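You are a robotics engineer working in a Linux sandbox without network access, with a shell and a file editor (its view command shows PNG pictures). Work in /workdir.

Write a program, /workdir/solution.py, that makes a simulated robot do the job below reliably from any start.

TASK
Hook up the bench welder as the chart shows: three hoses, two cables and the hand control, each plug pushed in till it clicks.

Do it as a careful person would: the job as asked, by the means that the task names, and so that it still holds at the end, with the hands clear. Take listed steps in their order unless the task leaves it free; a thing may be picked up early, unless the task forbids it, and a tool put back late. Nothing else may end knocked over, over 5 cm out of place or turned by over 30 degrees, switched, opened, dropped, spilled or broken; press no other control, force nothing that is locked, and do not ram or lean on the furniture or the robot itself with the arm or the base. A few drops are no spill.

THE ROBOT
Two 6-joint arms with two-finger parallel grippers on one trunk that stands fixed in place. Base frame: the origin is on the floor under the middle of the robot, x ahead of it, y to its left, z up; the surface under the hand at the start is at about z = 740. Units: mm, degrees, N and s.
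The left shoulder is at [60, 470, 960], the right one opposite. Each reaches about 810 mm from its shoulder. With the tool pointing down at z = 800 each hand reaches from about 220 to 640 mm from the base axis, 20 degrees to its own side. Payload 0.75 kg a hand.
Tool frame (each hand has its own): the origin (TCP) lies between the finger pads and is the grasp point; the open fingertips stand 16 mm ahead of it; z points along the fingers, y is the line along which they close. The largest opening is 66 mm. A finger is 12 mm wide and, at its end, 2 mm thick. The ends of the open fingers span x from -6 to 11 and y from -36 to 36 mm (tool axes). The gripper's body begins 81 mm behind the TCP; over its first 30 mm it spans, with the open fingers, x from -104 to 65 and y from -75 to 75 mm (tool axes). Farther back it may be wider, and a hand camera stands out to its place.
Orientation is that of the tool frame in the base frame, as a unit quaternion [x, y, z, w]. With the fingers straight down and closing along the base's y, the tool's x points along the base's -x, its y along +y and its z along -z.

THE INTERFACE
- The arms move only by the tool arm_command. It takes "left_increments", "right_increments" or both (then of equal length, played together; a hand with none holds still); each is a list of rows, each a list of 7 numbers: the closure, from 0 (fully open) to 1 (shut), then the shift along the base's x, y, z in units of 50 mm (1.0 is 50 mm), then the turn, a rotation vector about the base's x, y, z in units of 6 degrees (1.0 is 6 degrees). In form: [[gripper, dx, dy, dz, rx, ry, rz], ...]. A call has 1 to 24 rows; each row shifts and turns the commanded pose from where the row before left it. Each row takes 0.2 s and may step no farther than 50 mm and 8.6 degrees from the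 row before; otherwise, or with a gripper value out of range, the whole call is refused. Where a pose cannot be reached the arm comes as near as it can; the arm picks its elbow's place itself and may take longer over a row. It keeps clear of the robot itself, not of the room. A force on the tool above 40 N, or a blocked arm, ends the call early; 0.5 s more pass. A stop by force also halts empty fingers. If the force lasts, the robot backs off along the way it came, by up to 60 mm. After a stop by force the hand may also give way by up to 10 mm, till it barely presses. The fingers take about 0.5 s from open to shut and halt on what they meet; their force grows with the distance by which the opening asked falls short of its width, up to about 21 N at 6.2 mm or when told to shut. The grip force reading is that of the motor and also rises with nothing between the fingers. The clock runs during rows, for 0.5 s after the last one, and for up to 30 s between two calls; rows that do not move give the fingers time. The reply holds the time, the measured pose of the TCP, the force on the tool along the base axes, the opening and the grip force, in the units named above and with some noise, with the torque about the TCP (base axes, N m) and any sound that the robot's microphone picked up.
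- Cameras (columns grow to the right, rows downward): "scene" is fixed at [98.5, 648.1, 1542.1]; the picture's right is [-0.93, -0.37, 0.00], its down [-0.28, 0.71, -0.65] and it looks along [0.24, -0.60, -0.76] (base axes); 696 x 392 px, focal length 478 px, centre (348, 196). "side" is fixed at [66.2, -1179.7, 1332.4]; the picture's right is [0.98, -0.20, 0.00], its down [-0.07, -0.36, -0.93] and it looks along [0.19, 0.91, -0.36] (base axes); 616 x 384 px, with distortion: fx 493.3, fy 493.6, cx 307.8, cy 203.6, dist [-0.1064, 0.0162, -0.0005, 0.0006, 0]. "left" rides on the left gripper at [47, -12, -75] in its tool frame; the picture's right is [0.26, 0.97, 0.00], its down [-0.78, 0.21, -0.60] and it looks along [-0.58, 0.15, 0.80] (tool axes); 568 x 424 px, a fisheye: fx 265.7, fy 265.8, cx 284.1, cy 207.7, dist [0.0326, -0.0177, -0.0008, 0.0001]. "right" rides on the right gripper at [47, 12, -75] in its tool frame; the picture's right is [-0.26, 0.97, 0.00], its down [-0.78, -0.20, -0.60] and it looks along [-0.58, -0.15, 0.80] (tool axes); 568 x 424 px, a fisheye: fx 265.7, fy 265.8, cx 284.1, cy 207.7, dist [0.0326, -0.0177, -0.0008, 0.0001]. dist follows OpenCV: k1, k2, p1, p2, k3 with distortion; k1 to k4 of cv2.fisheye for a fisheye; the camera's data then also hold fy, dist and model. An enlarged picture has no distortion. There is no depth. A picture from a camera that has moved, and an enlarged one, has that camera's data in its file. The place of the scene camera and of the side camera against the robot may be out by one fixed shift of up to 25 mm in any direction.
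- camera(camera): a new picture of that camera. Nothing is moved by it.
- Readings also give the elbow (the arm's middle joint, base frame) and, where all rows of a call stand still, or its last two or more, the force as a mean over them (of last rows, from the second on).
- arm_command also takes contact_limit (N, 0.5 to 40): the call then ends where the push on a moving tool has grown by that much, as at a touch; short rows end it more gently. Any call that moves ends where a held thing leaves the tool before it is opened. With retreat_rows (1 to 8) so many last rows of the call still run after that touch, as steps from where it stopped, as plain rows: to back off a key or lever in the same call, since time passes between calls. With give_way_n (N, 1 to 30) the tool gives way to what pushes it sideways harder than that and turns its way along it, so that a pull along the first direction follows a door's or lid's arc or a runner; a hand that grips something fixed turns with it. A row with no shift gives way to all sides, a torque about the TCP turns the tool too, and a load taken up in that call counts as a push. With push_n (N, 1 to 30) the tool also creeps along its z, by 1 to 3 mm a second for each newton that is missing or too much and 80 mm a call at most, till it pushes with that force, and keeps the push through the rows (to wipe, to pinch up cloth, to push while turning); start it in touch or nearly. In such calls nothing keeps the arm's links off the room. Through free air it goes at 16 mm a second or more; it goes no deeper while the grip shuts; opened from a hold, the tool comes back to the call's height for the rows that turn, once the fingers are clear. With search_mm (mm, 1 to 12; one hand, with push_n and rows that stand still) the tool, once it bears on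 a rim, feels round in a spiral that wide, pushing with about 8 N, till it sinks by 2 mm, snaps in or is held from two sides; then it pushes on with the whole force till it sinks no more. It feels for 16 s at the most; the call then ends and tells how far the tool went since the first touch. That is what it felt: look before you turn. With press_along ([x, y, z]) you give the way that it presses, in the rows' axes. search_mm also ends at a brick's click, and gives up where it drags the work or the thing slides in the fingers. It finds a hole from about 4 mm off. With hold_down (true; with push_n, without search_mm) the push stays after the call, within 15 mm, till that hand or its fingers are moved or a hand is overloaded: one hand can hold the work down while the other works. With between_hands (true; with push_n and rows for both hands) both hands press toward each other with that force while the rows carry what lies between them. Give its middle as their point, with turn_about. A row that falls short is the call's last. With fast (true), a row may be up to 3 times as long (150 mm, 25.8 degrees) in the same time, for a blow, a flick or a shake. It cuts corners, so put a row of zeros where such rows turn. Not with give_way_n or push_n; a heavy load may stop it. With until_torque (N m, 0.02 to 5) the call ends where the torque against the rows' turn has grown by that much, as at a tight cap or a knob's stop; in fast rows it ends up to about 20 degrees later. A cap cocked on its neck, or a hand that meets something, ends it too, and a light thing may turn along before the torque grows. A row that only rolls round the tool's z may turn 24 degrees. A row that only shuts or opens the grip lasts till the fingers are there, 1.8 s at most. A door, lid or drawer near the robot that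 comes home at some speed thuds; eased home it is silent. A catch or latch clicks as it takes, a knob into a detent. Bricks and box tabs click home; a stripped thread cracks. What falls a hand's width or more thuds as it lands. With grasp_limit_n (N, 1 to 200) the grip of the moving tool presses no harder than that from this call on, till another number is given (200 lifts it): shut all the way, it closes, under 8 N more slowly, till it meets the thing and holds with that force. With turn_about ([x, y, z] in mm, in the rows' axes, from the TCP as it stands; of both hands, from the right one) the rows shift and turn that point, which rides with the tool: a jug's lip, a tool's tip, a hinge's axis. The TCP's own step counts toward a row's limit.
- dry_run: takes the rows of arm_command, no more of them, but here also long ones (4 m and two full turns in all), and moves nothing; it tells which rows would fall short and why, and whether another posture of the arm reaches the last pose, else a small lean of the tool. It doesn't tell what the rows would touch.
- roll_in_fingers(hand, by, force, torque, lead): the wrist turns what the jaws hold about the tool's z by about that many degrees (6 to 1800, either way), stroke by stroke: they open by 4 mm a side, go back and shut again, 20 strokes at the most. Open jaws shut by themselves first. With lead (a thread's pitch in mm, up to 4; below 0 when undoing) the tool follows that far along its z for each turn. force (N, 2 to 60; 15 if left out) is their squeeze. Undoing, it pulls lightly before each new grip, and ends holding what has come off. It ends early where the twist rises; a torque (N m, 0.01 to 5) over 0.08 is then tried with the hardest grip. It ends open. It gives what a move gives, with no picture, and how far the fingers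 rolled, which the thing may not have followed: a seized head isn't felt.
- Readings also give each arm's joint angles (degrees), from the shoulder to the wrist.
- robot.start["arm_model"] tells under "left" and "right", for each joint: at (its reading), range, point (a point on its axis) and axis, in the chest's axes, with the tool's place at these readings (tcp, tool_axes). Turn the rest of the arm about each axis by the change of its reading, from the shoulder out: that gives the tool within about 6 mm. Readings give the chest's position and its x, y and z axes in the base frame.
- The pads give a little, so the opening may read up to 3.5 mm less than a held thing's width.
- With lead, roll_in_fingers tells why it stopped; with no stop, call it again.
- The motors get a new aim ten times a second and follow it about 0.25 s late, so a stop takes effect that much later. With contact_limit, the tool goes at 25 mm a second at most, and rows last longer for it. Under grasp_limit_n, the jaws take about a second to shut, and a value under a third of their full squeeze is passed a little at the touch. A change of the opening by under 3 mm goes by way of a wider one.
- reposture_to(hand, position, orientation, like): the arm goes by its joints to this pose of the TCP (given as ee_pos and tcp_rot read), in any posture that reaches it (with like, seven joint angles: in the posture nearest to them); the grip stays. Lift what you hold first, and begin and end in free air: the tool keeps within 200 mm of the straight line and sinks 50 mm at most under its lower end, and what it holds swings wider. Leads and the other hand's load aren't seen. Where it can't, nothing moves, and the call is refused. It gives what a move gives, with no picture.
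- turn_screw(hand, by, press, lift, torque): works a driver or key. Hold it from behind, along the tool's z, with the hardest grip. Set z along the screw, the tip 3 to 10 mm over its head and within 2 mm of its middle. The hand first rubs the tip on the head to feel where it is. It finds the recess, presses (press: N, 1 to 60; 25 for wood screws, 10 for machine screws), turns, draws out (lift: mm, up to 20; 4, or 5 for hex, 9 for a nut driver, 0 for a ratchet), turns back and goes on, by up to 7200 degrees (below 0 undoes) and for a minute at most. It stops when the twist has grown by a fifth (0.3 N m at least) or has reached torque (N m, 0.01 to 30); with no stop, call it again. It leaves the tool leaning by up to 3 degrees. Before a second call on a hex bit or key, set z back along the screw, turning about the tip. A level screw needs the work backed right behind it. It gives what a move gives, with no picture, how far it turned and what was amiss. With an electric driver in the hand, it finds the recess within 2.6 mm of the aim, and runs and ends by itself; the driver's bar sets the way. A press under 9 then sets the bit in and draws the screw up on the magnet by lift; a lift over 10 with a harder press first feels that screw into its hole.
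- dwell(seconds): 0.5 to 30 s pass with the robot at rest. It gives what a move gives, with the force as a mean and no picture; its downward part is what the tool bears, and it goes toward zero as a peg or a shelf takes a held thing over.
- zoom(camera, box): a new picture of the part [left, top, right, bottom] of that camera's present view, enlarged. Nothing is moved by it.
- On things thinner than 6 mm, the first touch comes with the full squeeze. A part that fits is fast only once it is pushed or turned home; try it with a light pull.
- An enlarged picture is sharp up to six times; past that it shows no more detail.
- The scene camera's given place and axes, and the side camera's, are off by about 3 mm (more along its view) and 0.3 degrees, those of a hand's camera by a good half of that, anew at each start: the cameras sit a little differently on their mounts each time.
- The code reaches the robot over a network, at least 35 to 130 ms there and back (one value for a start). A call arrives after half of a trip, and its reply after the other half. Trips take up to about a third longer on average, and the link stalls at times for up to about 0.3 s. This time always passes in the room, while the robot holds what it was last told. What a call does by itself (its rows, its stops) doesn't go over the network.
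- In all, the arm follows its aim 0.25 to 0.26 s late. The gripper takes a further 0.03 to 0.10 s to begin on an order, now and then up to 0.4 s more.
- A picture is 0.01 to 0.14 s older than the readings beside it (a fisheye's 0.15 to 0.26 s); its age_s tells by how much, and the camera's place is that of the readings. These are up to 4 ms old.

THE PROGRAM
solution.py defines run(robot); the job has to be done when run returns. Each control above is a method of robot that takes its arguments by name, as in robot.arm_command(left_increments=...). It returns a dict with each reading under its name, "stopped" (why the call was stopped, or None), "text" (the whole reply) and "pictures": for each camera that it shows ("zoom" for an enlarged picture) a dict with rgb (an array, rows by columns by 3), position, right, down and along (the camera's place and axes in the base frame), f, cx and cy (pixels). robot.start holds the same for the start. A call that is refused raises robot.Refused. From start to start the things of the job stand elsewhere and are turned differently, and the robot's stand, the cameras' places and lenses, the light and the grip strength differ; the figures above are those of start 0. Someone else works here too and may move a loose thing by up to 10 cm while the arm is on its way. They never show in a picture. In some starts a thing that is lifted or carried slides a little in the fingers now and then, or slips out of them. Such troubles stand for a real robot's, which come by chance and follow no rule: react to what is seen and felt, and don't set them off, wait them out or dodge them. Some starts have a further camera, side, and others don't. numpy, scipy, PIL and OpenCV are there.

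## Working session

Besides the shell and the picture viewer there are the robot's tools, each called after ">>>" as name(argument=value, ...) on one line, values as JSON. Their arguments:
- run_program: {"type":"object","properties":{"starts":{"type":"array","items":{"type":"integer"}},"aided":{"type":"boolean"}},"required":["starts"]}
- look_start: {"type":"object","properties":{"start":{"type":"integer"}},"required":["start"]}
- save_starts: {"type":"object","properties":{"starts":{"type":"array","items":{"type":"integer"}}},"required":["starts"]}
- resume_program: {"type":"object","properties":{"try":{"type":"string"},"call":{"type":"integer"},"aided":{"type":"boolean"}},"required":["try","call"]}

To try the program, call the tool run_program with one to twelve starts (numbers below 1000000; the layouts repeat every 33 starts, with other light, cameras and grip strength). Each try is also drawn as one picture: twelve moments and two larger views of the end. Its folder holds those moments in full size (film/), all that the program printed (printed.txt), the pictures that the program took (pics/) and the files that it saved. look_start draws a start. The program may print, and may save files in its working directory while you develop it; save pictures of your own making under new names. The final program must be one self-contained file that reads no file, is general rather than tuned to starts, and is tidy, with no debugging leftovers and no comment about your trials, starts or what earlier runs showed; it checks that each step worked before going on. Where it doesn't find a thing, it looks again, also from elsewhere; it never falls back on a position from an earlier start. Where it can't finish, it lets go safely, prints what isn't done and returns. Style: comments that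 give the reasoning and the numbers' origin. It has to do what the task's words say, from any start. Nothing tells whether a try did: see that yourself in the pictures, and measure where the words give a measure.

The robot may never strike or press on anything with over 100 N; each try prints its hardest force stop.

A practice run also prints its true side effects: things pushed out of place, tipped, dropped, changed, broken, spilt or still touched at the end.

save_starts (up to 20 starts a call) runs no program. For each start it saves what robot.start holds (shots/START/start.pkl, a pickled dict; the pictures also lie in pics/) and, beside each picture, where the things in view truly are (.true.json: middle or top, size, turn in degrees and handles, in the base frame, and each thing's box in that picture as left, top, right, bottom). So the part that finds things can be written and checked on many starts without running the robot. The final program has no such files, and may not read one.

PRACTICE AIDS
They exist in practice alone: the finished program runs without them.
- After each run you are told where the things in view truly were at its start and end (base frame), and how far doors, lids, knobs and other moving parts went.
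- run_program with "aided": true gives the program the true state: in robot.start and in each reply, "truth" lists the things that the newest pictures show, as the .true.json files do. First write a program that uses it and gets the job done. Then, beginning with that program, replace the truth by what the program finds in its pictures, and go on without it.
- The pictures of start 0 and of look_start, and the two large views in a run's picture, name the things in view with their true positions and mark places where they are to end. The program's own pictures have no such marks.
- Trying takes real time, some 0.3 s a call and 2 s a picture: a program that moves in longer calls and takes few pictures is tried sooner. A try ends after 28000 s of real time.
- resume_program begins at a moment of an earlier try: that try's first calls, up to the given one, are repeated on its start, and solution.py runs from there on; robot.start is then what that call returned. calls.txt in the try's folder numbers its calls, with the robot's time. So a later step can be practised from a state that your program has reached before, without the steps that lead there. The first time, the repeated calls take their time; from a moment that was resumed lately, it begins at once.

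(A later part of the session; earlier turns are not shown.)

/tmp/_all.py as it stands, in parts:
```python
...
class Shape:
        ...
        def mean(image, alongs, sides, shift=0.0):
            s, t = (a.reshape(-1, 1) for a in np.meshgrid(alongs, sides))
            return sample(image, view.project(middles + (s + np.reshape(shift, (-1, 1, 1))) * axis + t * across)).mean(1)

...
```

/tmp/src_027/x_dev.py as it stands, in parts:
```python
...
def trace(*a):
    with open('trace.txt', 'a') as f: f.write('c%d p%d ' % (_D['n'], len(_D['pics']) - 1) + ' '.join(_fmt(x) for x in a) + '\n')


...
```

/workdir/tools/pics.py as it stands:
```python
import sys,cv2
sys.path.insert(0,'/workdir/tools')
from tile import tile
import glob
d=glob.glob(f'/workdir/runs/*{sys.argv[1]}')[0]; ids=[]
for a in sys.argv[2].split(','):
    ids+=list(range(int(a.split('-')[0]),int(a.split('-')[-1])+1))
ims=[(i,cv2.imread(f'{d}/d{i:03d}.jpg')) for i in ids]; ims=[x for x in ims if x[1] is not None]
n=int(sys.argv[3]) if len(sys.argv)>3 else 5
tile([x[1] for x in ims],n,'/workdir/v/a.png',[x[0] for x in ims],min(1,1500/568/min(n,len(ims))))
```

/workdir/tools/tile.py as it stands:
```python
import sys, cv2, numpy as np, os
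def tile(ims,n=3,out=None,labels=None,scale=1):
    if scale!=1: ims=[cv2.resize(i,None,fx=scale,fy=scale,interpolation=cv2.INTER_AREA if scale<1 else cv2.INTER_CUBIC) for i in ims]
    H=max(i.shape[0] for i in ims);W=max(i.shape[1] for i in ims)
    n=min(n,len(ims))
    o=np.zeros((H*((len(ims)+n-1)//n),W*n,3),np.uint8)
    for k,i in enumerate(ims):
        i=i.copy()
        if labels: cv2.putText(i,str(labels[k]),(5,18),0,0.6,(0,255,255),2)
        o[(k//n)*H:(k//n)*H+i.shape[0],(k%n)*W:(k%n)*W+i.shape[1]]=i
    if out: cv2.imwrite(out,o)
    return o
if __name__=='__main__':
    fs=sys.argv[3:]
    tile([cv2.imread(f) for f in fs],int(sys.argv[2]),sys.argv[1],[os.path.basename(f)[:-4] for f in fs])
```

```bash
cd /workdir; cat src/i_job.py
```

```text
# ---------------------------------------------------------------------------
# The job.
# ---------------------------------------------------------------------------
# The chart, in the task's order: hoses, cables, hand control.  Each lead's left socket comes first.
# Blue goes before red, whose loop passes round it.
CHART = [
    ('blue', [('water cooler', 'SUPPLY'), ('torch block', 'COLD')]),
    ('red', [('water cooler', 'RETURN'), ('torch block', 'HOT')]),
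    ('green', [('torch block', 'GAS'), ('welder', 'GAS')]),
    ('black', [('torch block', 'POWER'), ('welder', 'MINUS')]),
    ('yellow', [('welder', 'PLUS'), ('earth block', 'WORK')]),
    ('grey', [('welder', 'REMOTE')]),
]
# The short leads, whose loops stand out stiffly once both plugs are in, and the long lead beside each.
NEIGHBOUR = {'blue': 'red', 'green': 'black', 'yellow': 'grey'}
CRUISE = 850.0            # at this height of the TCP the fingers pass over plugs that are in
WIDE_OPEN = 56.0
MIRROR = {hand: np.array([1.0, -SENSE[hand], 1.0]) for hand in HANDS}
# Views of the panels: the TCP's place and the tool's yaw and roll for the left hand, mirrored for the right.
# They lean and turn by turns, which tells the joints' offsets apart.
SURVEY = [(340, 470, 875, 0, 0), (340, 400, 885, -18, 8), (340, 270, 880, 12, -8),
          (340, 170, 890, -15, 8), (340, 70, 870, 8, 0), (340, 30, 885, -22, -8)]
SECOND_SURVEY = [(320, 560, 880, 0, 0), (360, 440, 870, 10, 0), (320, 330, 870, 0, 0),
                 (360, 220, 880, -5, 0), (320, 120, 875, 0, 0), (330, 0, 880, -10, 0)]


def strain(q):
    """0 for an easy posture, growing towards a joint's end, a straight wrist or a straight elbow."""
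    if joint_margin(q) < 4 or not 27 < q[2] < FOLDED:
        return np.inf
    return (max(0, 15 - joint_margin(q)) + 3 * max(0, 16 + q[4]) + max(0, abs(q[3]) - 135)
            + 2 * max(0, 50 - q[2]))


def hand_corners(opening):
    """The outermost points of a hand in the tool's axes: fingertips, fingers' roots, rails, bracket, camera."""
    y = opening / 2
    half = np.array([(-6, y + 3, 16), (-12, y + 28, -45), (-25, y + 42, -81), (-104, 22, -95), (65, 30, -81)])
    return np.vstack([half, half * [1, -1, 1]])


class End:
    """One plug of a lead and the socket that it belongs in."""

    def __init__(self, colour, socket):
        self.colour, self.shape, self.socket = colour, SHAPES[colour], socket
        self.seen = None              # where it was last seen on the table
        self.clicked = self.done = False
        self.tries = 0
        self.trouble = 'a socket of this lead was not found'


class Job:
    def __init__(self, robot):
        self.robot = robot
        self.arms = {hand: Arm(robot, hand) for hand in HANDS}
        self.bench = Bench(list(self.arms.values()))
        self.busy = None              # the arm that is away from its rest
        self.carried = None           # the end that it holds, where that lay, and the pictures of the table there
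        self.leads = {colour: [End(colour, self.bench.socket(*names)) for names in sockets] for colour, sockets in CHART}

    def loose(self, colour):
        return [end for end in self.leads.get(colour, []) if not end.done]

    # -- getting about ------------------------------------------------------
    def rest_joints(self, arm):
        return arm.joints_for(MIRROR[arm.hand] * [320, 400, 905], tool_axes(0, 56))

    def use(self, hand):
        """Sends the other arm to rest at its own side."""
        if self.busy and self.busy.hand != hand:
            self.travel(self.busy, self.rest_joints(self.busy))
        self.busy = self.arms.get(hand)
        return self.busy

    def travel(self, arm, q, speed=40.0):
        """To the readings q, over the plugs that are in and well short of the panels."""
        ends = [forward(arm.hand, joints)[0] for joints in (arm.q, q)]
        path = []
        if np.linalg.norm((ends[1] - ends[0])[:2]) > 40:          # false too where q is out of reach (nan)
            low, high = sorted(end[1] for end in ends)
            near = [s.place[0] for s in self.bench.sockets() if low - 90 < s.place[1] < high + 90]
            limit = min(near, default=np.inf) - 80
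            path = [bring_point(arm.hand, joints, TCP, np.array([min(x, limit), y, max(z, CRUISE)]))
                    for joints, (x, y, z) in zip((arm.q, q), ends)]
        arm.follow(path + [q], speed, still=2)

    def gap(self, place, axes, opening):
        """How near a hand in this pose comes to a unit."""
        return self.bench.clearance(place + hand_corners(opening) @ axes.T).min()

    def cost(self, arm, place, axes, opening):
        """How awkward a pose is: for the joints, and for coming within 5 mm of a unit."""
        gap = self.gap(place, axes, opening)
        return strain(arm.joints_for(place, axes)) + (6 * max(0, 5 - gap) if gap > -1 else np.inf)

    # -- looking ------------------------------------------------------------
    def unfold(self, arm):
        """From the start, high over the table, to rest with the fingers leaning forward."""
        arm.follow([inverse(arm.hand, MIRROR[arm.hand] * [300, 400, 1050], tool_axes(0, 0), 1)], 40.0)
        arm.reposture(self.rest_joints(arm))

    def sight_panels(self, hand, place, yaw, roll):
        arm, side = self.use(hand), -SENSE[hand]
        self.travel(arm, arm.joints_for(MIRROR[hand] * place, tool_axes(side * yaw, 54, side * roll)))
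        ahead = (arm.where() + 170 * heading(side * yaw)) * [1, 1, 0] + SOCKET_HEIGHT * UP
        self.bench.note(arm, arm.picture(box_round(ahead, [65, 105, 35])))

    def survey(self):
        """Each hand looks along the panels from its own side to the middle; again, if a unit is missing."""
        for arm in reversed(self.arms.values()):
            self.attempt(self.unfold, arm)
        for views in (SURVEY, SECOND_SURVEY):
            for hand in HANDS:
                for *place, yaw, roll in views:
                    self.attempt(self.sight_panels, hand, place, yaw, roll)
            trace('bench', [(u.pose) for u in self.bench.units.values()], [(a.offset, a.mount_error) for a in self.arms.values()])  #DEV
            if all(u.pose is not None for u in self.bench.units.values()):
                break

    def on_table(self, points):
        """Which points lie on the open table: past the robot's stand and short of the units."""
        last = max(socket.place[0] for socket in self.bench.sockets())
        return (points[:, 0] > 205) & (points[:, 0] < last + 20) & (self.bench.clearance(points) > 6)

    def under_loop(self, colour, points):
        """Which points lie under a short lead's loop, or within a finger's reach of it, once the lead is hooked up."""
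        left, right = ((points - end.socket.place) @ plug_axes(end.socket.inward) for end in self.leads[colour])
        return (left[..., 1] < 28) & (right[..., 1] > -28) & (np.maximum(left[..., 0], right[..., 0]) > -125)

    def look(self, spot, yaw):
        """A picture of the table round a spot, from about 200 mm; None if no arm can take it."""
        spot = np.array([max(spot[0], 335), spot[1], TABLE])       # from farther back the robot's stand is in the way
        options = []
        for arm in self.arms.values():
            for swing in (0, -15, 15, -30, 30):
                place = (spot - 60 * heading(yaw + swing)) * [1, 1, 0] + (CRUISE + 8) * UP
                for pitch in (36, 44, 52):
                    axes = tool_axes(yaw + swing, pitch)
                    cost = self.cost(arm, place, axes, FULL_OPENING) + abs(swing) + pitch + 0.2 * SENSE[arm.hand] * spot[1]
                    options.append((cost - 15 * (arm is self.busy), arm.hand, arm.joints_for(place, axes)))
        cost, hand, q = min(options, key=lambda option: option[0])
        if np.isinf(cost):
            return None
        arm = self.use(hand)
        self.travel(arm, q)
        if arm.opening < WIDE_OPEN - 5:
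            arm.grip(WIDE_OPEN)
        return arm.picture(box_round(spot, [80, 100, 10]))

    def seek(self, end):
        """Looks for the loose plugs of the end's lead.  Returns their poses, the end's own first, and the pictures."""
        socket = end.socket
        loose = [end] + [other for other in self.loose(end.colour) if other is not end]
        yaw = yaw_of(socket.inward)
        spots = [e.socket.place - 100 * e.socket.inward if e.seen is None else e.seen - 30 * socket.inward for e in loose]
        spots += [socket.place + rot_z(yaw) @ [-back, aside, 0] for aside in (0, 120, -120, 240, -240) for back in (200, 100)]
        finds, views = [], []
        for spot in spots:
            view = self.look(spot, yaw + (0, 15, -15)[end.tries % 3])
            if view:
                views.append(view)
                finds = distinct(finds + plugs_in(view, end.colour, self.on_table), end.shape)
            plugs = [(front, axis) for front, axis, merit in finds[:len(loose)] if merit > 0]
            if len(plugs) == len(loose) or (plugs and len(views) > 4):
                break
        # For want of a sure one, the likeliest gets a close look.
        plugs = plugs or [find[:2] for find in finds[:1]]
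        if plugs and len(loose) == 2:
            # Each plug goes to the socket on its own side, so that the lead doesn't cross itself.
            away = loose[1].socket.place - socket.place
            plugs.sort(key=lambda plug: plug[0] @ away)
            if len(plugs) == 2 or (plugs[0][0] - socket.place) @ away > away @ away / 2:
                loose[1].seen = plugs[-1][0]
                plugs = plugs if len(plugs) == 2 else []
        if not plugs:
            raise Setback('the plug was not found')
        end.seen = plugs[0][0]
        return plugs, views

    def in_the_way(self, end, plugs, views):
        """The pose of a plug that must be laid aside before a short lead is hooked up, if there is one.

        If its lead lies over this one, it would be lifted along and left dangling.  If it lies where the loop
        will be, the fingers would later be caught in that.  While this lead lies on it, it has to wait."""
        colour = NEIGHBOUR.get(end.colour)
        for view in views if self.loose(colour) else ():
            over, under = crossings(view, colour, end.colour), crossings(view, end.colour, colour)
            for front, axis in plugs:         # a plug's own black sleeve, or a gleam on it, looks like a crossing
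                back, aside, _ = ((front - over) @ plug_axes(axis)).T
                over = over[(np.abs(aside) > end.shape.radius + 5) | (back < 0) | (back > end.shape.tail + 9)]
            for front, axis, merit in plugs_in(view, colour, self.on_table, [0]):
                # Crossings count within a cone round the first 180 mm of the lead.
                on_top, covered = (np.sum((back < 180) & (np.abs(aside) < 8 + 0.3 * back)) > 4 for points in (over, under)
                                   for back, aside, _ in [((front - points) @ plug_axes(axis)).T])
                trace('   neighbour', front, 'on top', on_top, 'covered', covered, 'shadow', self.under_loop(end.colour, front))  #DEV
                if merit > 0 and not covered and (on_top or self.under_loop(end.colour, front)):
                    return front, axis
        return None

    def inspect(self, end):
        """Looks at the end's socket and notes whether it is done.  Returns the pose of a plug that is only part way in."""
        socket, shape = end.socket, end.shape
        axes = tool_axes(yaw_of(socket.inward), PITCH + 4)
        place = socket.place - 56 * socket.inward + 48 * UP
        arm = self.use(min(HANDS, key=lambda hand: self.cost(self.arms[hand], place, axes, WIDE_OPEN) + 25 * (self.arms[hand] is not self.busy)))
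        self.travel(arm, arm.joints_for(place, axes))
        if arm.opening < WIDE_OPEN - 5:
            arm.grip(WIDE_OPEN)
        view = arm.picture(box_round(socket.place - 15 * socket.inward, [25, 40, 30]))
        empty = any(np.linalg.norm(view.place + view.axes @ ring.middle - socket.place) < 15 for ring in find_rings(view))
        hole = fit_ring(view, socket.place, socket.inward, [1.5, 2, 2])[0]
        front, axis, support = max((fit_plug(view, shape, hole - out * socket.inward, socket.inward, [3, 0.7, 1, 1.5, 1 + out / 3])
                                    for out in (0, 7)), key=lambda fit: fit[2])
        dev_plug(view, shape, front, axis, support)  #DEV
        # Short of its latch a plug stands out by 4 mm or more.
        stands_out = support > 0.4 and (hole - front) @ socket.inward > 3.5
        end.done = end.clicked = end.clicked and not empty and not stands_out
        trace('inspect', end.colour, socket.label, (front - hole) @ plug_axes(socket.inward), support, 'hole', hole - socket.place, 'empty', empty, 'DONE' if end.done else 'OPEN')  #DEV
        return None if end.done or empty or support < 0.4 else (front, axis)

    # -- one plug -----------------------------------------------------------
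    def grasp_place(self, shape, front, axis):
        """The TCP far enough back for the hand to clear the panel when the plug is home, and so high that
        the fingertips are level with the plug's underside."""
        return front - (13 + shape.body / 4) * axis + (FINGER_DROP - shape.radius) * UP

    def plan_entry(self, arm, end, tip, axes_for):
        """The cost and the roll about the plug's axis that is easiest on the arm."""
        socket = end.socket
        return min((max(self.cost(arm, socket.place + depth * socket.inward - axes_for(roll) @ tip, axes_for(roll), 2 * end.shape.radius)
                        for depth in (-15, end.shape.pin - 3)) + 0.8 * abs(roll), roll) for roll in range(-30, 31, 6))

    def plan_grasp(self, end, front, axis):
        """The hand, and by how much it may be turned from the plug's heading: shutting turns the plug too."""
        place, level = self.grasp_place(end.shape, front, axis), plug_axes(heading(yaw_of(axis)))
        tip = (front + end.shape.pin * axis - place) @ level @ LEVEL
        options = []
        for arm in self.arms.values():
            later = self.plan_entry(arm, end, tip, lambda roll: plug_axes(end.socket.inward) @ rot_x(roll) @ LEVEL)[0]
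            for swing in range(-32, 33, 8):
                axes = tool_axes(yaw_of(axis) + swing, PITCH)
                cost = max(self.cost(arm, place, axes, 2 * end.shape.radius + 20), self.cost(arm, place + 35 * UP - 6 * axis, axes, WIDE_OPEN))
                options.append((cost + later + 2 * abs(swing) + 5 * (arm is not self.busy), arm.hand, swing))
        cost, hand, swing = min(options)
        trace('plan', cost, hand, swing)  #DEV
        if np.isinf(cost):
            raise Setback('the plug lies out of reach')
        return hand, swing

    def pick(self, end):
        """Finds the end's plug and takes it, after laying aside a neighbour that is in the way."""
        plugs, views = self.seek(end)
        obstacle = self.in_the_way(end, plugs, views) if end.tries < 2 else None
        if obstacle:
            other = min(self.loose(NEIGHBOUR[end.colour]), key=lambda e: abs(e.socket.place[1] - obstacle[0][1]))
            # It goes to its own socket's side, beyond this lead's plugs.
            way = np.sign(other.socket.place[1] - end.socket.place[1])
            edge = way * max(way * (front - back * axis)[1] for front, axis in plugs for back in (0, 60))
            trace('OVER', other.colour, other.socket.label, obstacle[0], edge, way)  #DEV
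            spot = np.array([obstacle[0][0] - 40, way * max(way * edge + 50, way * other.socket.place[1])])
            beside = self.look(spot, yaw_of(other.socket.inward))
            self.take(other, *obstacle, views + [beside] if beside else views)
            self.lay_down(lambda fronts: way * (fronts[:, 1] - edge) > 32)
        hold = self.take(end, *plugs[0], views)
        # The pads must reach down past the plug's middle, or the push would tip it.
        if (hold.front - hold.front[0] * hold.axis)[2] < end.shape.radius - FINGER_DROP - 5.5:
            raise Setback('the fingers came down on something')
        return hold

    def take(self, end, front, axis, views):
        """Takes a plug from the table, after a close look from just above it."""
        shape = end.shape
        hand, swing = self.plan_grasp(end, front, axis)
        arm = self.use(hand)
        self.travel(arm, arm.joints_for(self.grasp_place(shape, front, axis) + 35 * UP - 6 * axis,
                                        tool_axes(yaw_of(axis) + swing, PITCH)))
        if arm.opening < WIDE_OPEN - 5:
            arm.grip(WIDE_OPEN)
        view = arm.picture(box_round(front - shape.body / 2 * axis, [30, 34, 8]))
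        front, axis, support = fit_lying(view, shape, front, axis, 0.66)
        dev_plug(view, shape, front, axis, support)  #DEV
        trace('   close', end.colour, front, yaw_of(axis), np.degrees(axis[2]), 'support', support)  #DEV
        # It may have been moved while the arm was on its way.  Later tries ask less: it may be partly hidden.
        if support < max(0.33, 0.5 - 0.05 * end.tries):
            raise Setback('the plug is no longer where it lay')
        end.seen = front
        place = self.grasp_place(shape, front, axis)
        # Where another lead tips the plug, the hand leans with it as far as there is room.
        leans = [tool_axes(yaw_of(axis) + swing, PITCH + tilt)
                 for tilt in np.linspace(np.clip(0.7 * np.degrees(axis[2]), -16, 3), 0, 5)]
        axes = next((axes for axes in leans if self.gap(place, axes, WIDE_OPEN) > 7), leans[-1])
        # A later try opens by another margin or grips farther back, in case a finger came down on a neighbour.
        place -= (0, 0, 0, 7)[end.tries % 4] * axis
        arm.grip(2 * shape.radius + (14, 8, 22)[end.tries % 3] + 0.5 * abs(swing))
        for height in (18, 6):
            arm.nudge(place + height * UP, axes)
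        arm.nudge(place - 1.5 * UP, axes, 4.0, free=False)        # the fingertips feel for the table
        trace('touch', arm.where() - place, arm.force)  #DEV
        arm.relax()
        if arm.where()[2] > place[2] + shape.radius:
            raise Setback('the fingers came down on something')
        hold = self.shut_on(arm, shape, front, axis)
        self.carried = end, front, views
        trace('shut', arm.where() - place, arm.force, arm.opening, hold.front)  #DEV
        arm.nudge(place + 25 * UP - 12 * axis, axes, free=False)
        return hold

    def lay_down(self, allowed=lambda fronts: True):
        """Lays the held plug down, pointing at the panels, where it and the start of its lead find bare table."""
        arm, (end, home, views) = self.busy, self.carried
        inward, shape = end.socket.inward, end.shape
        level, axes = plug_axes(inward), tool_axes(yaw_of(inward), PITCH)
        shifts = np.mgrid[-90:61:15, -150:151:10, 0:1].reshape(3, -1).T
        fronts = home * [1, 1, 0] + (TABLE + shape.radius) * UP + shifts @ level.T
        patch = np.mgrid[-130:26:4, -24:25:3, 0:1].reshape(3, -1).T @ level.T
        # A lead across the patch covers 4 % of it, and so counts as much as 200 mm of way.
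        costs = (5000 * clutter(views, end.colour, fronts[:, None] + patch).mean(1)
                 + np.linalg.norm(shifts, axis=1) + 0.5 * np.abs(fronts[:, 1] - end.socket.place[1]))
        costs += 400 * sum(self.under_loop(c, fronts) for c in NEIGHBOUR if c in self.leads and c != end.colour)
        costs += 1000 * ~(allowed(fronts) & (self.bench.clearance(fronts) > 55) & (fronts[:, 0] > 340))
        front = min((fronts[k] for k in np.argsort(costs)[:60]),
                    key=lambda front: self.cost(arm, self.grasp_place(shape, front, inward), axes, WIDE_OPEN) > 40)
        place = self.grasp_place(shape, front, inward)
        trace('lay down', home, front, np.sort(costs)[:3])  #DEV
        self.travel(arm, arm.joints_for(place + 22 * UP, axes), 25.0)
        arm.nudge(place + 2 * UP, axes, 6.0, free=False)
        end.seen = front
        self.let_go(arm)

    def shut_on(self, arm, shape, front, axis):
        arm.grip(0)
        hold = Hold(arm, shape, front, axis)
        hold.feel()
        return hold

    def pull_out(self, end, front, axis):
        """Takes a plug that is only part way in from its socket, with a fresh grip."""
        arm, shape, inward = self.busy, end.shape, end.socket.inward
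        axes, place = plug_axes(axis) @ LEVEL, self.grasp_place(shape, front, axis)
        arm.grip(2 * shape.radius + 14)
        for away in (25, 8, 0):
            arm.nudge(place - away * axes[:, 2], axes)
        hold = self.shut_on(arm, shape, front, axis)
        self.carried = end, end.socket.place - 75 * inward, []
        arm.nudge(place - (shape.pin + 15) * inward, axes, 5.0, free=False)
        return hold

    def let_go(self, arm):
        """Opens a little, so as to touch no neighbour, and draws back along the fingers."""
        arm.relax()
        arm.grip(arm.opening + 13)
        self.carried = None
        p, r = arm.pose()
        arm.nudge(p - 45 * r[:, 2], r, 15.0, free=False)

    def plug_in(self, end, hold):
        arm = hold.arm
        roll = self.plan_entry(arm, end, hold.tip, lambda roll: hold.axes_for(end.socket, roll))[1]
        entry = Entry(hold, end.socket, roll)
        # Held a little low and to the camera's side, the plug stands against the white panel and the ring shows whole.
        self.travel(arm, entry.joints(-18, 9 * SENSE[arm.hand], -10), 25.0)
        if not entry.sight([2.5, 1.5, 2.5, 1.5, 4], [3, 4, 4]):
            raise Setback('the socket does not show')
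        entry.enter()
        end.clicked = entry.push()
        if not end.clicked:
            raise Setback('the plug did not click')
        self.let_go(arm)

    def connect(self, end):
        """One try at one plug."""
        trace('=====', end.colour, end.socket.label, 'try', end.tries, end.socket.place)  #DEV
        part_way = self.inspect(end) if end.tries else None
        if not end.done:
            self.plug_in(end, self.pull_out(end, *part_way) if part_way else self.pick(end))
            self.inspect(end)

    # -- the whole job ------------------------------------------------------
    def back_off(self, tried):
        """After a setback: lays down what is still held and gets the hand into the open.
        If the hand was held back on the way, it next goes straight down, and after that just lets go."""
        arm = self.busy
        if self.carried and arm.opening > 3 and tried < 2:
            arm.relax()
            p, r = arm.pose()
            if not tried:
                arm.nudge(p - 30 * (r @ LEVEL.T)[:, 0], r, 6.0, free=False)       # the pin comes out of its hole
                return self.lay_down()
            arm.nudge(np.r_[p[:2], TABLE + FINGER_DROP + 3], r, 6.0, free=False)
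        if arm and (self.carried or arm.where()[2] < CRUISE - 5):
            self.let_go(arm)

    def attempt(self, step, *arguments):
        """Runs a step.  If it fails, makes the hand safe and returns the reason."""
        troubles = Setback, self.robot.Refused, np.linalg.LinAlgError
        try:
            step(*arguments)
            return None
        except troubles as trouble:
            trace('SETBACK', trouble)  #DEV
            reason = str(trouble)
        for tried in range(5):
            try:
                self.back_off(tried)
                break
            except troubles as trouble:  #DEV
                trace('SETBACK in recovery', trouble)  #DEV
            except troubles:
                continue
        return reason

    def run(self):
        every_end = [end for lead in self.leads.values() for end in lead]
        self.survey()
        self.leads = {colour: lead for colour, lead in self.leads.items()
                      if all(end.socket.unit.pose is not None for end in lead)}
        ends = [end for end in every_end if end.colour in self.leads]
        # Work on one plug can clear the way for another, or loosen it.  So the two ends of a lead take turns,
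        # and there are several rounds, each ending with a look at all the plugs.
        for tries in (4, 7, 10):
            for colour in self.leads:
                while any(end.tries < tries for end in self.loose(colour)):
                    end = min(self.loose(colour), key=lambda end: end.tries)
                    end.trouble = self.attempt(self.connect, end) or 'the plug does not stay in'
                    end.tries += 1
            for end in sorted(ends, key=lambda end: end.socket.place[1]):
                self.attempt(self.inspect, end)
            if all(end.done for end in ends):
                break
        self.attempt(self.use, None)
        for end in every_end:
            if not end.done:
                print(f'Not done: the {end.colour} plug is not in {end.socket}: {end.trouble}.')
        if all(end.done for end in every_end):
            print('All eleven plugs have clicked and are still in.')


def run(robot):
    Job(robot).run()
```

```bash
cd /workdir; cat src/x_dev.py; cat tools/tr.sh; ls tries 2>/dev/null | tail -20; ls
```

```text
import pickle, traceback, time
np.set_printoptions(precision=2, suppress=True, linewidth=250)
_D = dict(n=0, pics=[], im=None, calls=[], truth=None)


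def _fmt(x):
    if isinstance(x, (float, np.floating)): return '%.2f' % x
    if isinstance(x, (list, tuple)): return '(' + ' '.join(_fmt(v) for v in x) + ')'
    return str(x)


def trace(*a):
    with open('trace.txt', 'a') as f: f.write('c%d p%d ' % (_D['n'], len(_D['pics']) - 1) + ' '.join(_fmt(x) for x in a) + '\n')


def _dots(px, col):
    im = _D['im']
    for p in px.reshape(-1, 2):
        if np.abs(p).max() < 5000: cv2.circle(im, (int(p[0] * 8), int(p[1] * 8)), 7, col, -1, cv2.LINE_AA, 3)
    cv2.imwrite('d%03d.jpg' % (len(_D['pics']) - 1), im)


def dev_picture(arm, view):
    _D['pics'].append(dict(n=_D['n'], hand=arm.hand, q=arm.q.copy(), opening=arm.opening, offset=arm.offset.copy(), mount=arm.mount,
                           mount_error=arm.mount_error.copy(), truth=_D['truth'], fits=[], covered=cv2.imencode('.png', view.covered)[1],
                           pic=dict(png=cv2.imencode('.png', view.rgb.astype(np.uint8))[1], f=view.f, cx=view.centre[0] + .5, cy=view.centre[1] + .5)))
    _D['im'] = np.ascontiguousarray((255 * (view.rgb[..., ::-1] / 255) ** 0.75).astype(np.uint8))
    _dots(np.zeros((0, 2)), 0)


def dev_plug(view, shape, front, axis, support):
    A = plug_axes(axis); px = view.project(front + shape.outline((view.place - front) @ A)[0] @ A.T)
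    _D['pics'][-1]['fits'].append(('plug', [k for k, v in SHAPES.items() if v is shape][0], view.place, view.axes, front, axis, support))
    cv2.putText(_D['im'], 'plug %.2f' % support, (400, 25), 0, 0.8, (0, 255, 255), 2)
    _dots(px[view.shows(px)], (255, 255, 0))


def dev_ring(view, middle, inward, rim):
    px = view.project(middle + RING * circle(90) @ np.array([np.cross(UP, inward), UP]))
    _D['pics'][-1]['fits'].append(('ring', view.place, view.axes, middle, inward, rim))
    cv2.putText(_D['im'], 'ring %.2f' % rim, (400, 55), 0, 0.8, (0, 255, 255), 2)
    _dots(np.vstack([px[view.shows(px)], view.project(middle)]), (255, 0, 255))


class _Spy:
    def __init__(self, robot): self._r = robot; self.start = robot.start; self.Refused = robot.Refused

    def __getattr__(self, name):
        def call(**k):
            r = getattr(self._r, name)(**k); _D['n'] += 1
            if r.get('truth'): _D['truth'] = r['truth']
            _D['calls'].append((name, k, {a: b for a, b in r.items() if a not in ('pictures', 'text')}))
            if r.get('heard') or r.get('stopped'): trace('   EVENT', r.get('heard'), r.get('stopped'))
            return r
        return call


_run = run


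def run(robot):
    try:
        _run(_Spy(robot))
    except Exception:
        trace(traceback.format_exc()); print('CRASH', traceback.format_exc()[-300:])
    finally:
        pickle.dump((_D['pics'], _D['calls']), open('log.pkl', 'wb'))
#!/bin/bash
# tr.sh try regex : compact trace
grep -E "$2" /workdir/runs/$1/trace.txt | sed -E 's/ +/ /g; s/\[ /[/g; s/ \]/]/g; s/\(\) None//; s/([0-9]\.[0-9])[0-9]/\1/g' | cut -c1-${3:-150}
__pycache__
build.sh
pics
runs
shots
solution.py
src
start0
tools
v
xlib.py
```

```bash
cd /workdir; tools/tr.sh 034_start27 '^c(3[6-9][0-9]|4[0-9][0-9]) ' 170 | head -120
```

```text
c360 p67 fits [21.4 -2.1 -10.9] [57.3 -0.4 -0.1] 0.7 [18.3 -1.3 -14.8] [56.5 0.4 -8.9] 0.4
c360 p67 ring [-0.5 1.3 1.1] 0.4 tip [-19.4 9.0 -8.7]
c363 p68 fits [21.4 -2.1 -10.8] [57.3 -0.4 -0.1] 0.7 [21.3 -2.1 -10.8] [57.3 -0.4 -0.1] 0.7
c363 p68 ring [-0.5 0.8 1.0] 0.2 tip [-11.5 -1.3 0.9]
c366 p68 enter 0 0 [-4.7 -0.2 -1.2] [3.7 0.4 0.4] [-11.7 -8.6 3.8]
c367 p68 enter 0 3 [-4.7 -0.2 -1.2] [4.3 0.3 0.3] [-0.6 5.4 -1.2]
c368 p68 push 4 [0. 0.] [-5.6 0.5 0.2] [-12.2 -9.6 3.7] ()
c369 p68 push 9 [0. 0.] [-4.2 0.6 0.2] [-17.0 -8.1 4.3] ()
c370 p68 push 14 [0. 0.] [-1.5 0.6 0.4] [-18.2 -6.7 2.5] ()
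c371 p68 EVENT snap None
c371 p68 push 18 [0. 0.] [-0.1 0.7 0.6] [-18.4 -3.2 -0.8] (snap)
c378 p69 inspect grey REMOTE [0.4 0.0 -0.1] 0.6 hole [-1.1 0.8 1.0] empty False DONE
c380 p70 inspect yellow WORK [1.4 -0.1 -0.9] 0.7 hole [-1.2 0.4 1.3] empty False DONE
c382 p71 inspect yellow PLUS [0.1 0.1 -0.7] 0.7 hole [-1.7 0.6 0.5] empty False DONE
c384 p72 inspect grey REMOTE [1.0 0.1 -0.3] 0.6 hole [-0.7 0.9 1.3] empty False DONE
c386 p73 inspect black MINUS [0.4 -0.0 -0.5] 0.6 hole [-0.2 1.3 1.5] empty False DONE
c388 p74 inspect green GAS [-3.7 0.0 0.5] 0.7 hole [0.5 2.6 1.4] empty False OPEN
c391 p75 inspect green GAS [0.2 0. -0.1] 0.7 hole [-0.7 1.2 -1.1] empty False DONE
c393 p76 inspect black POWER [0.2 0.4 -0.5] 0.7 hole [-0.7 0.8 -1.0] empty False DONE
c395 p77 inspect red HOT [-0.0 0.0 0.0] 0.6 hole [-1.0 0.9 -1.2] empty False DONE
c397 p78 inspect blue COLD [-1.8 0.3 -0.6] 0.6 hole [-1.4 0.9 -0.7] empty False DONE
c399 p79 inspect blue SUPPLY [0.5 0.1 -0.1] 0.7 hole [-1.1 1.1 -1.1] empty False DONE
c401 p80 inspect red RETURN [-2.0 0.2 -0.2] 0.7 hole [-0.9 0.8 -1.2] empty False DONE
c401 p80 ===== green GAS try 1 [545.9 29.6 795.]
c403 p81 inspect green GAS [-1.0 -0.1 0.7] 0.7 hole [-0.0 1.0 -0.8] empty False OPEN
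c409 p81 EVENT None stopped in row 7 (left hand): the force on the tool passed its limit at 40 N (the readings are from after the stop); the commanded pose is now the mea
c409 p81 SETBACK the arm was stopped
c411 p81 EVENT None stopped in row 5 (left hand): the force on the tool passed its limit at 40 N (the readings are from after the stop); the commanded pose is now the mea
c411 p81 SETBACK in recovery the arm was stopped
c416 p81 ===== green GAS try 2 [545.9 29.6 795.]
c419 p82 inspect green GAS [-5.3 -0.1 0.0] 0.6 hole [-0.1 1.2 -1.0] empty False OPEN
c425 p82 EVENT pop None
c427 p83 fits [19.9 1.0 -14.] [57.2 -0.2 1.7] 0.7 [19.9 1.0 -14.] [57.2 -0.2 1.7] 0.7
c427 p83 ring [0.2 1.0 -0.9] 0.2 tip [-17.2 -4.2 -8.3]
c430 p84 fits [20.2 1.0 -14.0] [57.2 -0.2 1.8] 0.7 [20.4 1.1 -14.1] [57.2 -0.2 1.8] 0.7
c430 p84 ring [0.1 1.2 -1.2] 0.1 tip [-9.2 0.7 0.7]
c433 p84 enter 0 0 [-2.8 1.1 0.7] [4.7 0.0 0.1] [-9.1 7.8 1.7]
c434 p84 push 4 [0. 0.] [-8.9 0.1 0.1] [-11.5 11.6 2.0] ()
c435 p84 push 9 [0. 0.] [-5.4 0.2 -0.2] [-16.9 11.7 2.0] ()
c436 p84 EVENT snap None
c436 p84 push 14 [0. 0.] [-1.3 0.7 -0.2] [-20.0 11.7 1.2] (snap)
c443 p85 inspect green GAS [-3.5 -0.1 0.6] 0.7 hole [0.1 1.4 -0.7] empty False OPEN
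c443 p85 ===== green GAS try 3 [545.9 29.6 795.]
c445 p86 inspect green GAS [-3.6 -0.1 0.6] 0.7 hole [0.0 1.1 -0.8] empty False OPEN
c451 p86 EVENT pop None
c453 p87 fits [23.8 0.6 -13.6] [57.2 -1.3 -0.0] 0.7 [24.0 0.7 -13.6] [57.2 -1.2 -0.0] 0.7
c453 p87 ring [-0.3 0.7 -1.1] 0.2 tip [-15.6 -8.4 -11.5]
c456 p88 fits [23.8 0.6 -13.5] [57.2 -1.3 -0.1] 0.7 [23.8 0.6 -13.5] [57.2 -1.4 -0.1] 0.7
c456 p88 ring [-0.4 1.1 -1.0] 0.2 tip [-11.4 0.9 -0.9]
c459 p88 enter 0 0 [-3.7 1.0 0.0] [3.5 0.0 0.1] [-9.8 9.8 1.8]
c460 p88 enter 0 3 [-3.7 1.0 0.0] [5.9 -0.1 0.5] [-2.2 -3.5 1.5]
c461 p88 push 4 [0. 0.] [-7.5 -0.1 0.4] [-11.5 11.6 3.1] ()
c462 p88 push 9 [0. 0.] [-4.7 -0.1 0.0] [-17.9 14.0 2.7] ()
c463 p88 EVENT snap None
c463 p88 push 14 [0. 0.] [-0. 0.2 0.0] [-19.0 9.8 2.5] (snap)
c470 p89 inspect green GAS [-1.5 -0.2 0.7] 0.7 hole [0.0 1.2 -0.9] empty False DONE
c473 p90 inspect yellow WORK [1.6 -0.2 -1.1] 0.7 hole [-1.4 0.3 1.4] empty False DONE
c475 p91 inspect yellow PLUS [0.1 -0.0 -0.7] 0.6 hole [-1.3 0.8 1.0] empty False DONE
c477 p92 inspect grey REMOTE [0.9 0.1 -0.2] 0.6 hole [-0.9 0.6 1.1] empty False DONE
c479 p93 inspect black MINUS [0.4 0.0 -0.5] 0.6 hole [-0.1 1.2 1.4] empty False DONE
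c481 p94 inspect green GAS [-0.3 -0.1 0.2] 0.7 hole [0.2 2.6 1.4] empty False DONE
c484 p95 inspect green GAS [0.4 0.0 -0.2] 0.7 hole [-0.7 1.3 -1.0] empty False DONE
c486 p96 inspect black POWER [0.4 0.3 -0.5] 0.6 hole [-0.8 0.8 -0.9] empty False DONE
c488 p97 inspect red HOT [0.4 0.1 -0.2] 0.6 hole [-0.8 1. -1.0] empty False DONE
c490 p98 inspect blue COLD [-1.8 0.3 -0.6] 0.6 hole [-1.2 1.4 -1.0] empty False DONE
c492 p99 inspect blue SUPPLY [0.6 0.1 -0.1] 0.7 hole [-0.9 0.9 -1.2] empty False DONE
c494 p100 inspect red RETURN [-1.8 0.3 -0.4] 0.6 hole [-1.2 0.8 -0.9] empty False DONE
```

```bash
cd /workdir; python3 tools/pics.py 034_start27 74,81,82,85,86,89,94,95 4; grep -h inspect runs/03[0-4]_start*/trace.txt | wc -l; grep -H inspect runs/0[23]*_start*/trace.txt | grep 'empty False OPEN' | sed -E 's/ +/ /g; s/\[ /[/g; s#runs/##; s#/trace.txt##' | cut -c1-140
```

```text
595
029_start22:c137 p33 inspect red RETURN [-9.94 -0.21 2.89] 0.15 hole [4.11 5.76 0.59] empty False OPEN
029_start22:c196 p46 inspect red HOT [-8.98 -0.17 3.78] 0.26 hole [1.73 2.67 2.37] empty False OPEN
029_start22:c250 p59 inspect red RETURN [0. 0. 0.] 0.00 hole [0. 0. 0.] empty False OPEN
029_start22:c272 p65 inspect red HOT [-7.89 -0.02 -3.5 ] 0.24 hole [-0.01 0.11 1.61] empty False OPEN
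034_start27:c388 p74 inspect green GAS [-3.75 0.08 0.56] 0.70 hole [0.56 2.67 1.47] empty False OPEN
034_start27:c403 p81 inspect green GAS [-1.08 -0.16 0.71] 0.78 hole [-0.05 1.07 -0.87] empty False OPEN
034_start27:c419 p82 inspect green GAS [-5.39 -0.17 0.06] 0.69 hole [-0.18 1.28 -1.02] empty False OPEN
034_start27:c443 p85 inspect green GAS [-3.57 -0.16 0.62] 0.70 hole [0.1 1.47 -0.74] empty False OPEN
034_start27:c445 p86 inspect green GAS [-3.64 -0.16 0.64] 0.71 hole [0.04 1.14 -0.87] empty False OPEN
```

View /workdir/v/a.png

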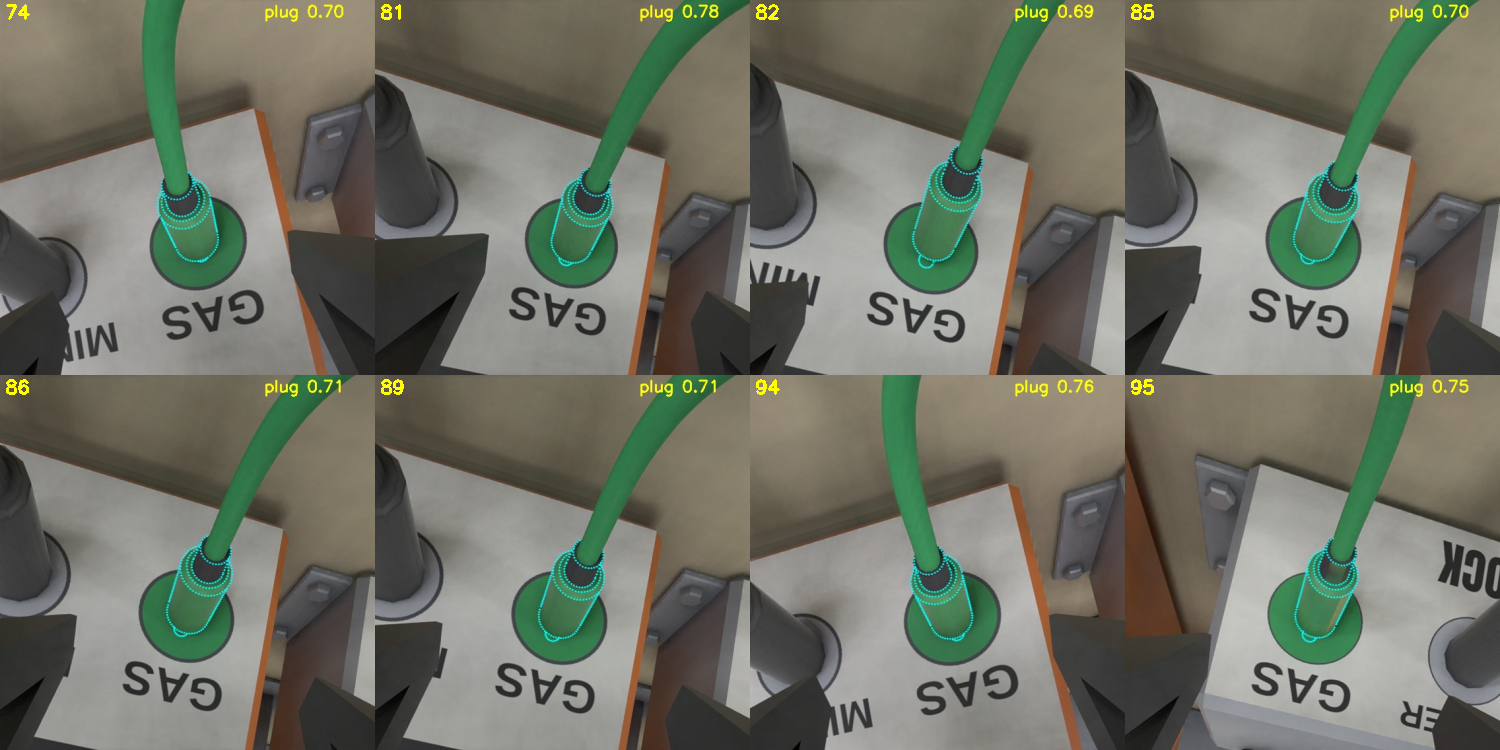

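```bash
cd /workdir; python3 - <<'E'
import glob,re,numpy as np,collections
d=collections.defaultdict(list)
for f in glob.glob('runs/03[0-4]_start*/trace.txt'):
    for l in open(f):
        m=re.search(r'inspect (\w+) (\w+) \[\s*(\S+)\s+(\S+)\s+(\S+)\s*\] (\S+) hole.*empty (\w+) (\w+)',l)
        if m and m[7]=='False': d[m[1]].append((float(m[3]),float(m[6])))
for k,v in d.items():
    v=np.array(v); print(k,len(v),'along mean %.1f sd %.1f min %.1f max %.1f'%(v[:,0].mean(),v[:,0].std(),v[:,0].min(),v[:,0].max()),'support min %.2f'%v[:,1].min(), np.sort(v[:,0])[:6])
E
tools/tr.sh 034_start28 '^c2(6[5-9]|[78][0-9]) ' 220; grep -h EVENT runs/0[23]*_start*/trace.txt | sed -E 's/^c[0-9]+ p[0-9]+ +//' | cut -c1-40 | sort | uniq -c | sort -rn | head -20; grep -H 'EVENT.*pop' runs/0[23]*_start*/trace.txt | cut -c1-80
```

```text
blue 102 along mean 0.1 sd 0.6 min -2.2 max 1.0 support min 0.63 [-2.17 -1.82 -1.8  -1.38 -1.38 -1.07]
red 98 along mean -0.4 sd 0.9 min -2.8 max 0.8 support min 0.57 [-2.75 -2.45 -2.34 -2.31 -2.28 -2.21]
green 107 along mean -0.8 sd 1.0 min -5.4 max 0.7 support min 0.64 [-5.39 -3.75 -3.64 -3.57 -2.93 -2.24]
black 102 along mean 0.3 sd 0.5 min -1.1 max 1.3 support min 0.59 [-1.08 -1.08 -0.86 -0.81 -0.68 -0.56]
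yellow 102 along mean 1.0 sd 0.6 min -0.4 max 2.3 support min 0.57 [-0.37 -0.33 -0.24 -0.13 -0.05 -0.02]
grey 51 along mean 1.0 sd 0.4 min -0.1 max 1.6 support min 0.52 [-0.1   0.04  0.25  0.31  0.47  0.51]
c266 p53 fits [24.3 -1.6 -8.5] [57.2 -0.4 0.7] 0.6 [24.2 -1.6 -8.4] [57.2 -0.4 0.6] 0.6
c266 p53 ring [-0.1 1.2 1.0] 0.6 tip [-17.6 6.1 -10.5]
c269 p54 fits [24.2 -1.5 -8.3] [57.2 -0.3 0.7] 0.6 [24.1 -1.5 -8.3] [57.2 -0.3 0.7] 0.6
c269 p54 ring [-0.4 1.5 1.3] 0.3 tip [-11.8 -0.5 -0.8]
c272 p54 enter 0 0 [-3.4 1.2 -0.5] [5.1 -0.1 -0.1] [-7.8 -7.2 1.7]
c273 p54 push 4 [0. 0.] [-9.1 -0. -0.2] [-10.4 -8.4 3.5] ()
c274 p54 push 9 [0. 0.] [-5.3 -0.0 0.1] [-11.3 -4.7 1.2] ()
c275 p54 push 14 [0. 0.] [-3.6 0.2 0.1] [-17.2 -5.5 1.3] ()
c276 p54 push 18 [0. 0.] [-0.5 0.2 0.2] [-20.0 -4.8 0.5] ()
c277 p54 EVENT snap stopped in row 11 (right hand): the arm was blocked; the commanded pose is now the measured one
c277 p54 SETBACK the arm was stopped
c279 p54 EVENT pop None
c279 p54 lay down [465.7 -74.6 751.4] [465.7 -74.6 750.8] [12.7 24.8 25.2]
c284 p54 ===== black MINUS try 1 [532.1 -85.0 795.]
c287 p55 inspect black MINUS [7.7 0.1 2.0] 0.0 hole [-0.4 1.8 1.0] empty True OPEN
c289 p56 plug black 0 [470.3 -84.3 748.4] -12.1 0.9 score 1.4 support 0.6 merit 0.2 lead aslant
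c289 p56 plan 0.0 right 0
    427 EVENT snap None
     13 EVENT None stopped in row 4 (right hand)
      5 EVENT None stopped in row 3 (right hand)
      3 EVENT pop None
      3 EVENT None stopped in row 7 (left hand):
      2 EVENT None stopped in row 3 (left hand):
      1 EVENT thud None
      1 EVENT snap stopped in row 11 (right hand
      1 EVENT pop stopped in row 3 (right hand):
      1 EVENT None stopped in row 6 (left hand):
      1 EVENT None stopped in row 5 (left hand):
      1 EVENT None stopped in row 4 (left hand):
      1 EVENT None stopped in row 15 (right hand
      1 EVENT None stopped in row 13 (left hand)
      1 EVENT None stopped in row 11 (right hand
      1 EVENT None stopped in row 1 (right hand)
      1 EVENT None stopped in row 1 (left hand):
runs/028_start24/trace.txt:c482 p93    EVENT pop stopped in row 3 (right hand): 
runs/034_start27/trace.txt:c425 p82    EVENT pop None
runs/034_start27/trace.txt:c451 p86    EVENT pop None
runs/034_start28/trace.txt:c279 p54    EVENT pop None
```

```bash
cd /workdir; tools/tr.sh 034_start30 '^c2(0[0-9]|1[0-9]|[2-6][0-9]) ' 200 | head -70
```

```text
c213 p49 SETBACK the plug was not found
c213 p49 ===== green GAS try 1 [531.6 -82.9 795.]
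c215 p50 inspect green GAS [-4.4 0.1 -2.2] 0.0 hole [-0.0 0.3 0.5] empty True OPEN
c217 p51 plug green 26 [515.7 -89.2 753.8] -9.2 -15.4 score 0.8 support 0.6 merit -0.1 lead aslant
c221 p53 plug green 26 [508.4 -84.2 746.4] 3.4 -32.5 score 0.8 support 0.7 merit -0.0 lead 
c239 p61 plug black 0 [445.3 -139.0 748.1] -11.8 0.3 score 1.5 support 0.7 merit 0.3 lead aslant
c239 p61 plug black 0 [494.0 92.6 747.9] -14.1 1.3 score 1.0 support 0.9 merit 0.4 aslant
c239 p61 neighbour [494.0 92.6 747.9] on top False covered False shadow False
c239 p61 neighbour [445.3 -139.0 748.1] on top False covered False shadow False
c239 p61 plug black 0 [448.0 -140.3 747.1] -12.2 0.4 score 1.1 support 0.5 merit 0.1 lead aslant
c239 p61 neighbour [448.0 -140.3 747.1] on top False covered False shadow False
c239 p61 plug black 0 [444.9 -139.5 748.2] -11.6 0.4 score 1.5 support 0.7 merit 0.3 lead aslant
c239 p61 plug black 0 [492.4 90.5 748.3] -12.8 0.5 score 1.1 support 0.8 merit 0.4 aslant
c239 p61 neighbour [492.4 90.5 748.3] on top False covered False shadow False
c239 p61 neighbour [444.9 -139.5 748.2] on top False covered False shadow False
c239 p61 plug black 0 [446.9 -141.0 747.6] -11.1 0.1 score 1.1 support 0.6 merit 0.2 lead aslant
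c239 p61 plug black 0 [495.4 89.5 747.1] -11.8 0.3 score 1.0 support 0.6 merit 0.2 lead aslant
c239 p61 neighbour [446.9 -141.0 747.6] on top False covered False shadow False
c239 p61 neighbour [495.4 89.5 747.1] on top False covered False shadow False
c239 p61 plug black 0 [493.7 89.7 747.8] -12.3 0.8 score 1.3 support 0.7 merit 0.3 lead aslant
c239 p61 neighbour [493.7 89.7 747.8] on top False covered False shadow False
c239 p61 plug black 0 [448.0 -137.5 746.9] -12.0 0.3 score 1.1 support 0.6 merit 0.2 lead aslant
c239 p61 neighbour [448.0 -137.5 746.9] on top False covered False shadow False
c239 p61 plug black 0 [445.7 -137.0 748.0] -12.9 1.4 score 1.4 support 0.6 merit 0.2 lead aslant
c239 p61 neighbour [445.7 -137.0 748.0] on top False covered False shadow False
c239 p61 plug black 0 [493.7 86.3 748.1] -11.8 0.8 score 1.4 support 0.6 merit 0.2 lead aslant
c239 p61 neighbour [493.7 86.3 748.1] on top False covered False shadow False
c239 p61 plug black 0 [313.1 -329.5 746.6] 103.6 -3.9 score 0.9 support 0.3 merit -0.2 lead aslant
c239 p61 plan 0.0 right 0
c241 p62 close green [524.7 -88.2 749.0] -10.1 -15.9 support 0.7
c245 p62 touch [-0.8 0.6 -1.7] [-6.5 -9.3 5.1]
c247 p62 shut [-1.0 0.8 -1.8] [1.9 2.0 0.5] 13.4 [20.9 -0. -16.3]
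c250 p63 fits [15.1 1.0 -17.0] [54.0 -1.3 -19.0] 0.5 [21.7 -0.4 -20.2] [53.5 -1.2 -20.3] 0.6
c250 p63 SETBACK the plug lies badly in the fingers
c252 p63 lay down [524.7 -88.2 749.0] [465.0 -27.9 747.3] [112.3 115.6 115.9]
c257 p63 ===== green GAS try 2 [531.6 -82.9 795.]
c260 p64 inspect green GAS [-8.2 -0.2 -0.8] 0.0 hole [-0.1 0.5 0.5] empty True OPEN
c262 p65 plug green 0 [517.4 -96. 748.1] -19.2 2.3 score 1.1 support 0.6 merit 0.2 lead aslant
c262 p65 plan 1.1 right 0
c264 p66 close green [515.7 -94.8 749.2] -20.2 0.0 support 0.8
c268 p66 touch [0.0 -0.5 -1.6] [-7.2 -9.7 4.6]
```

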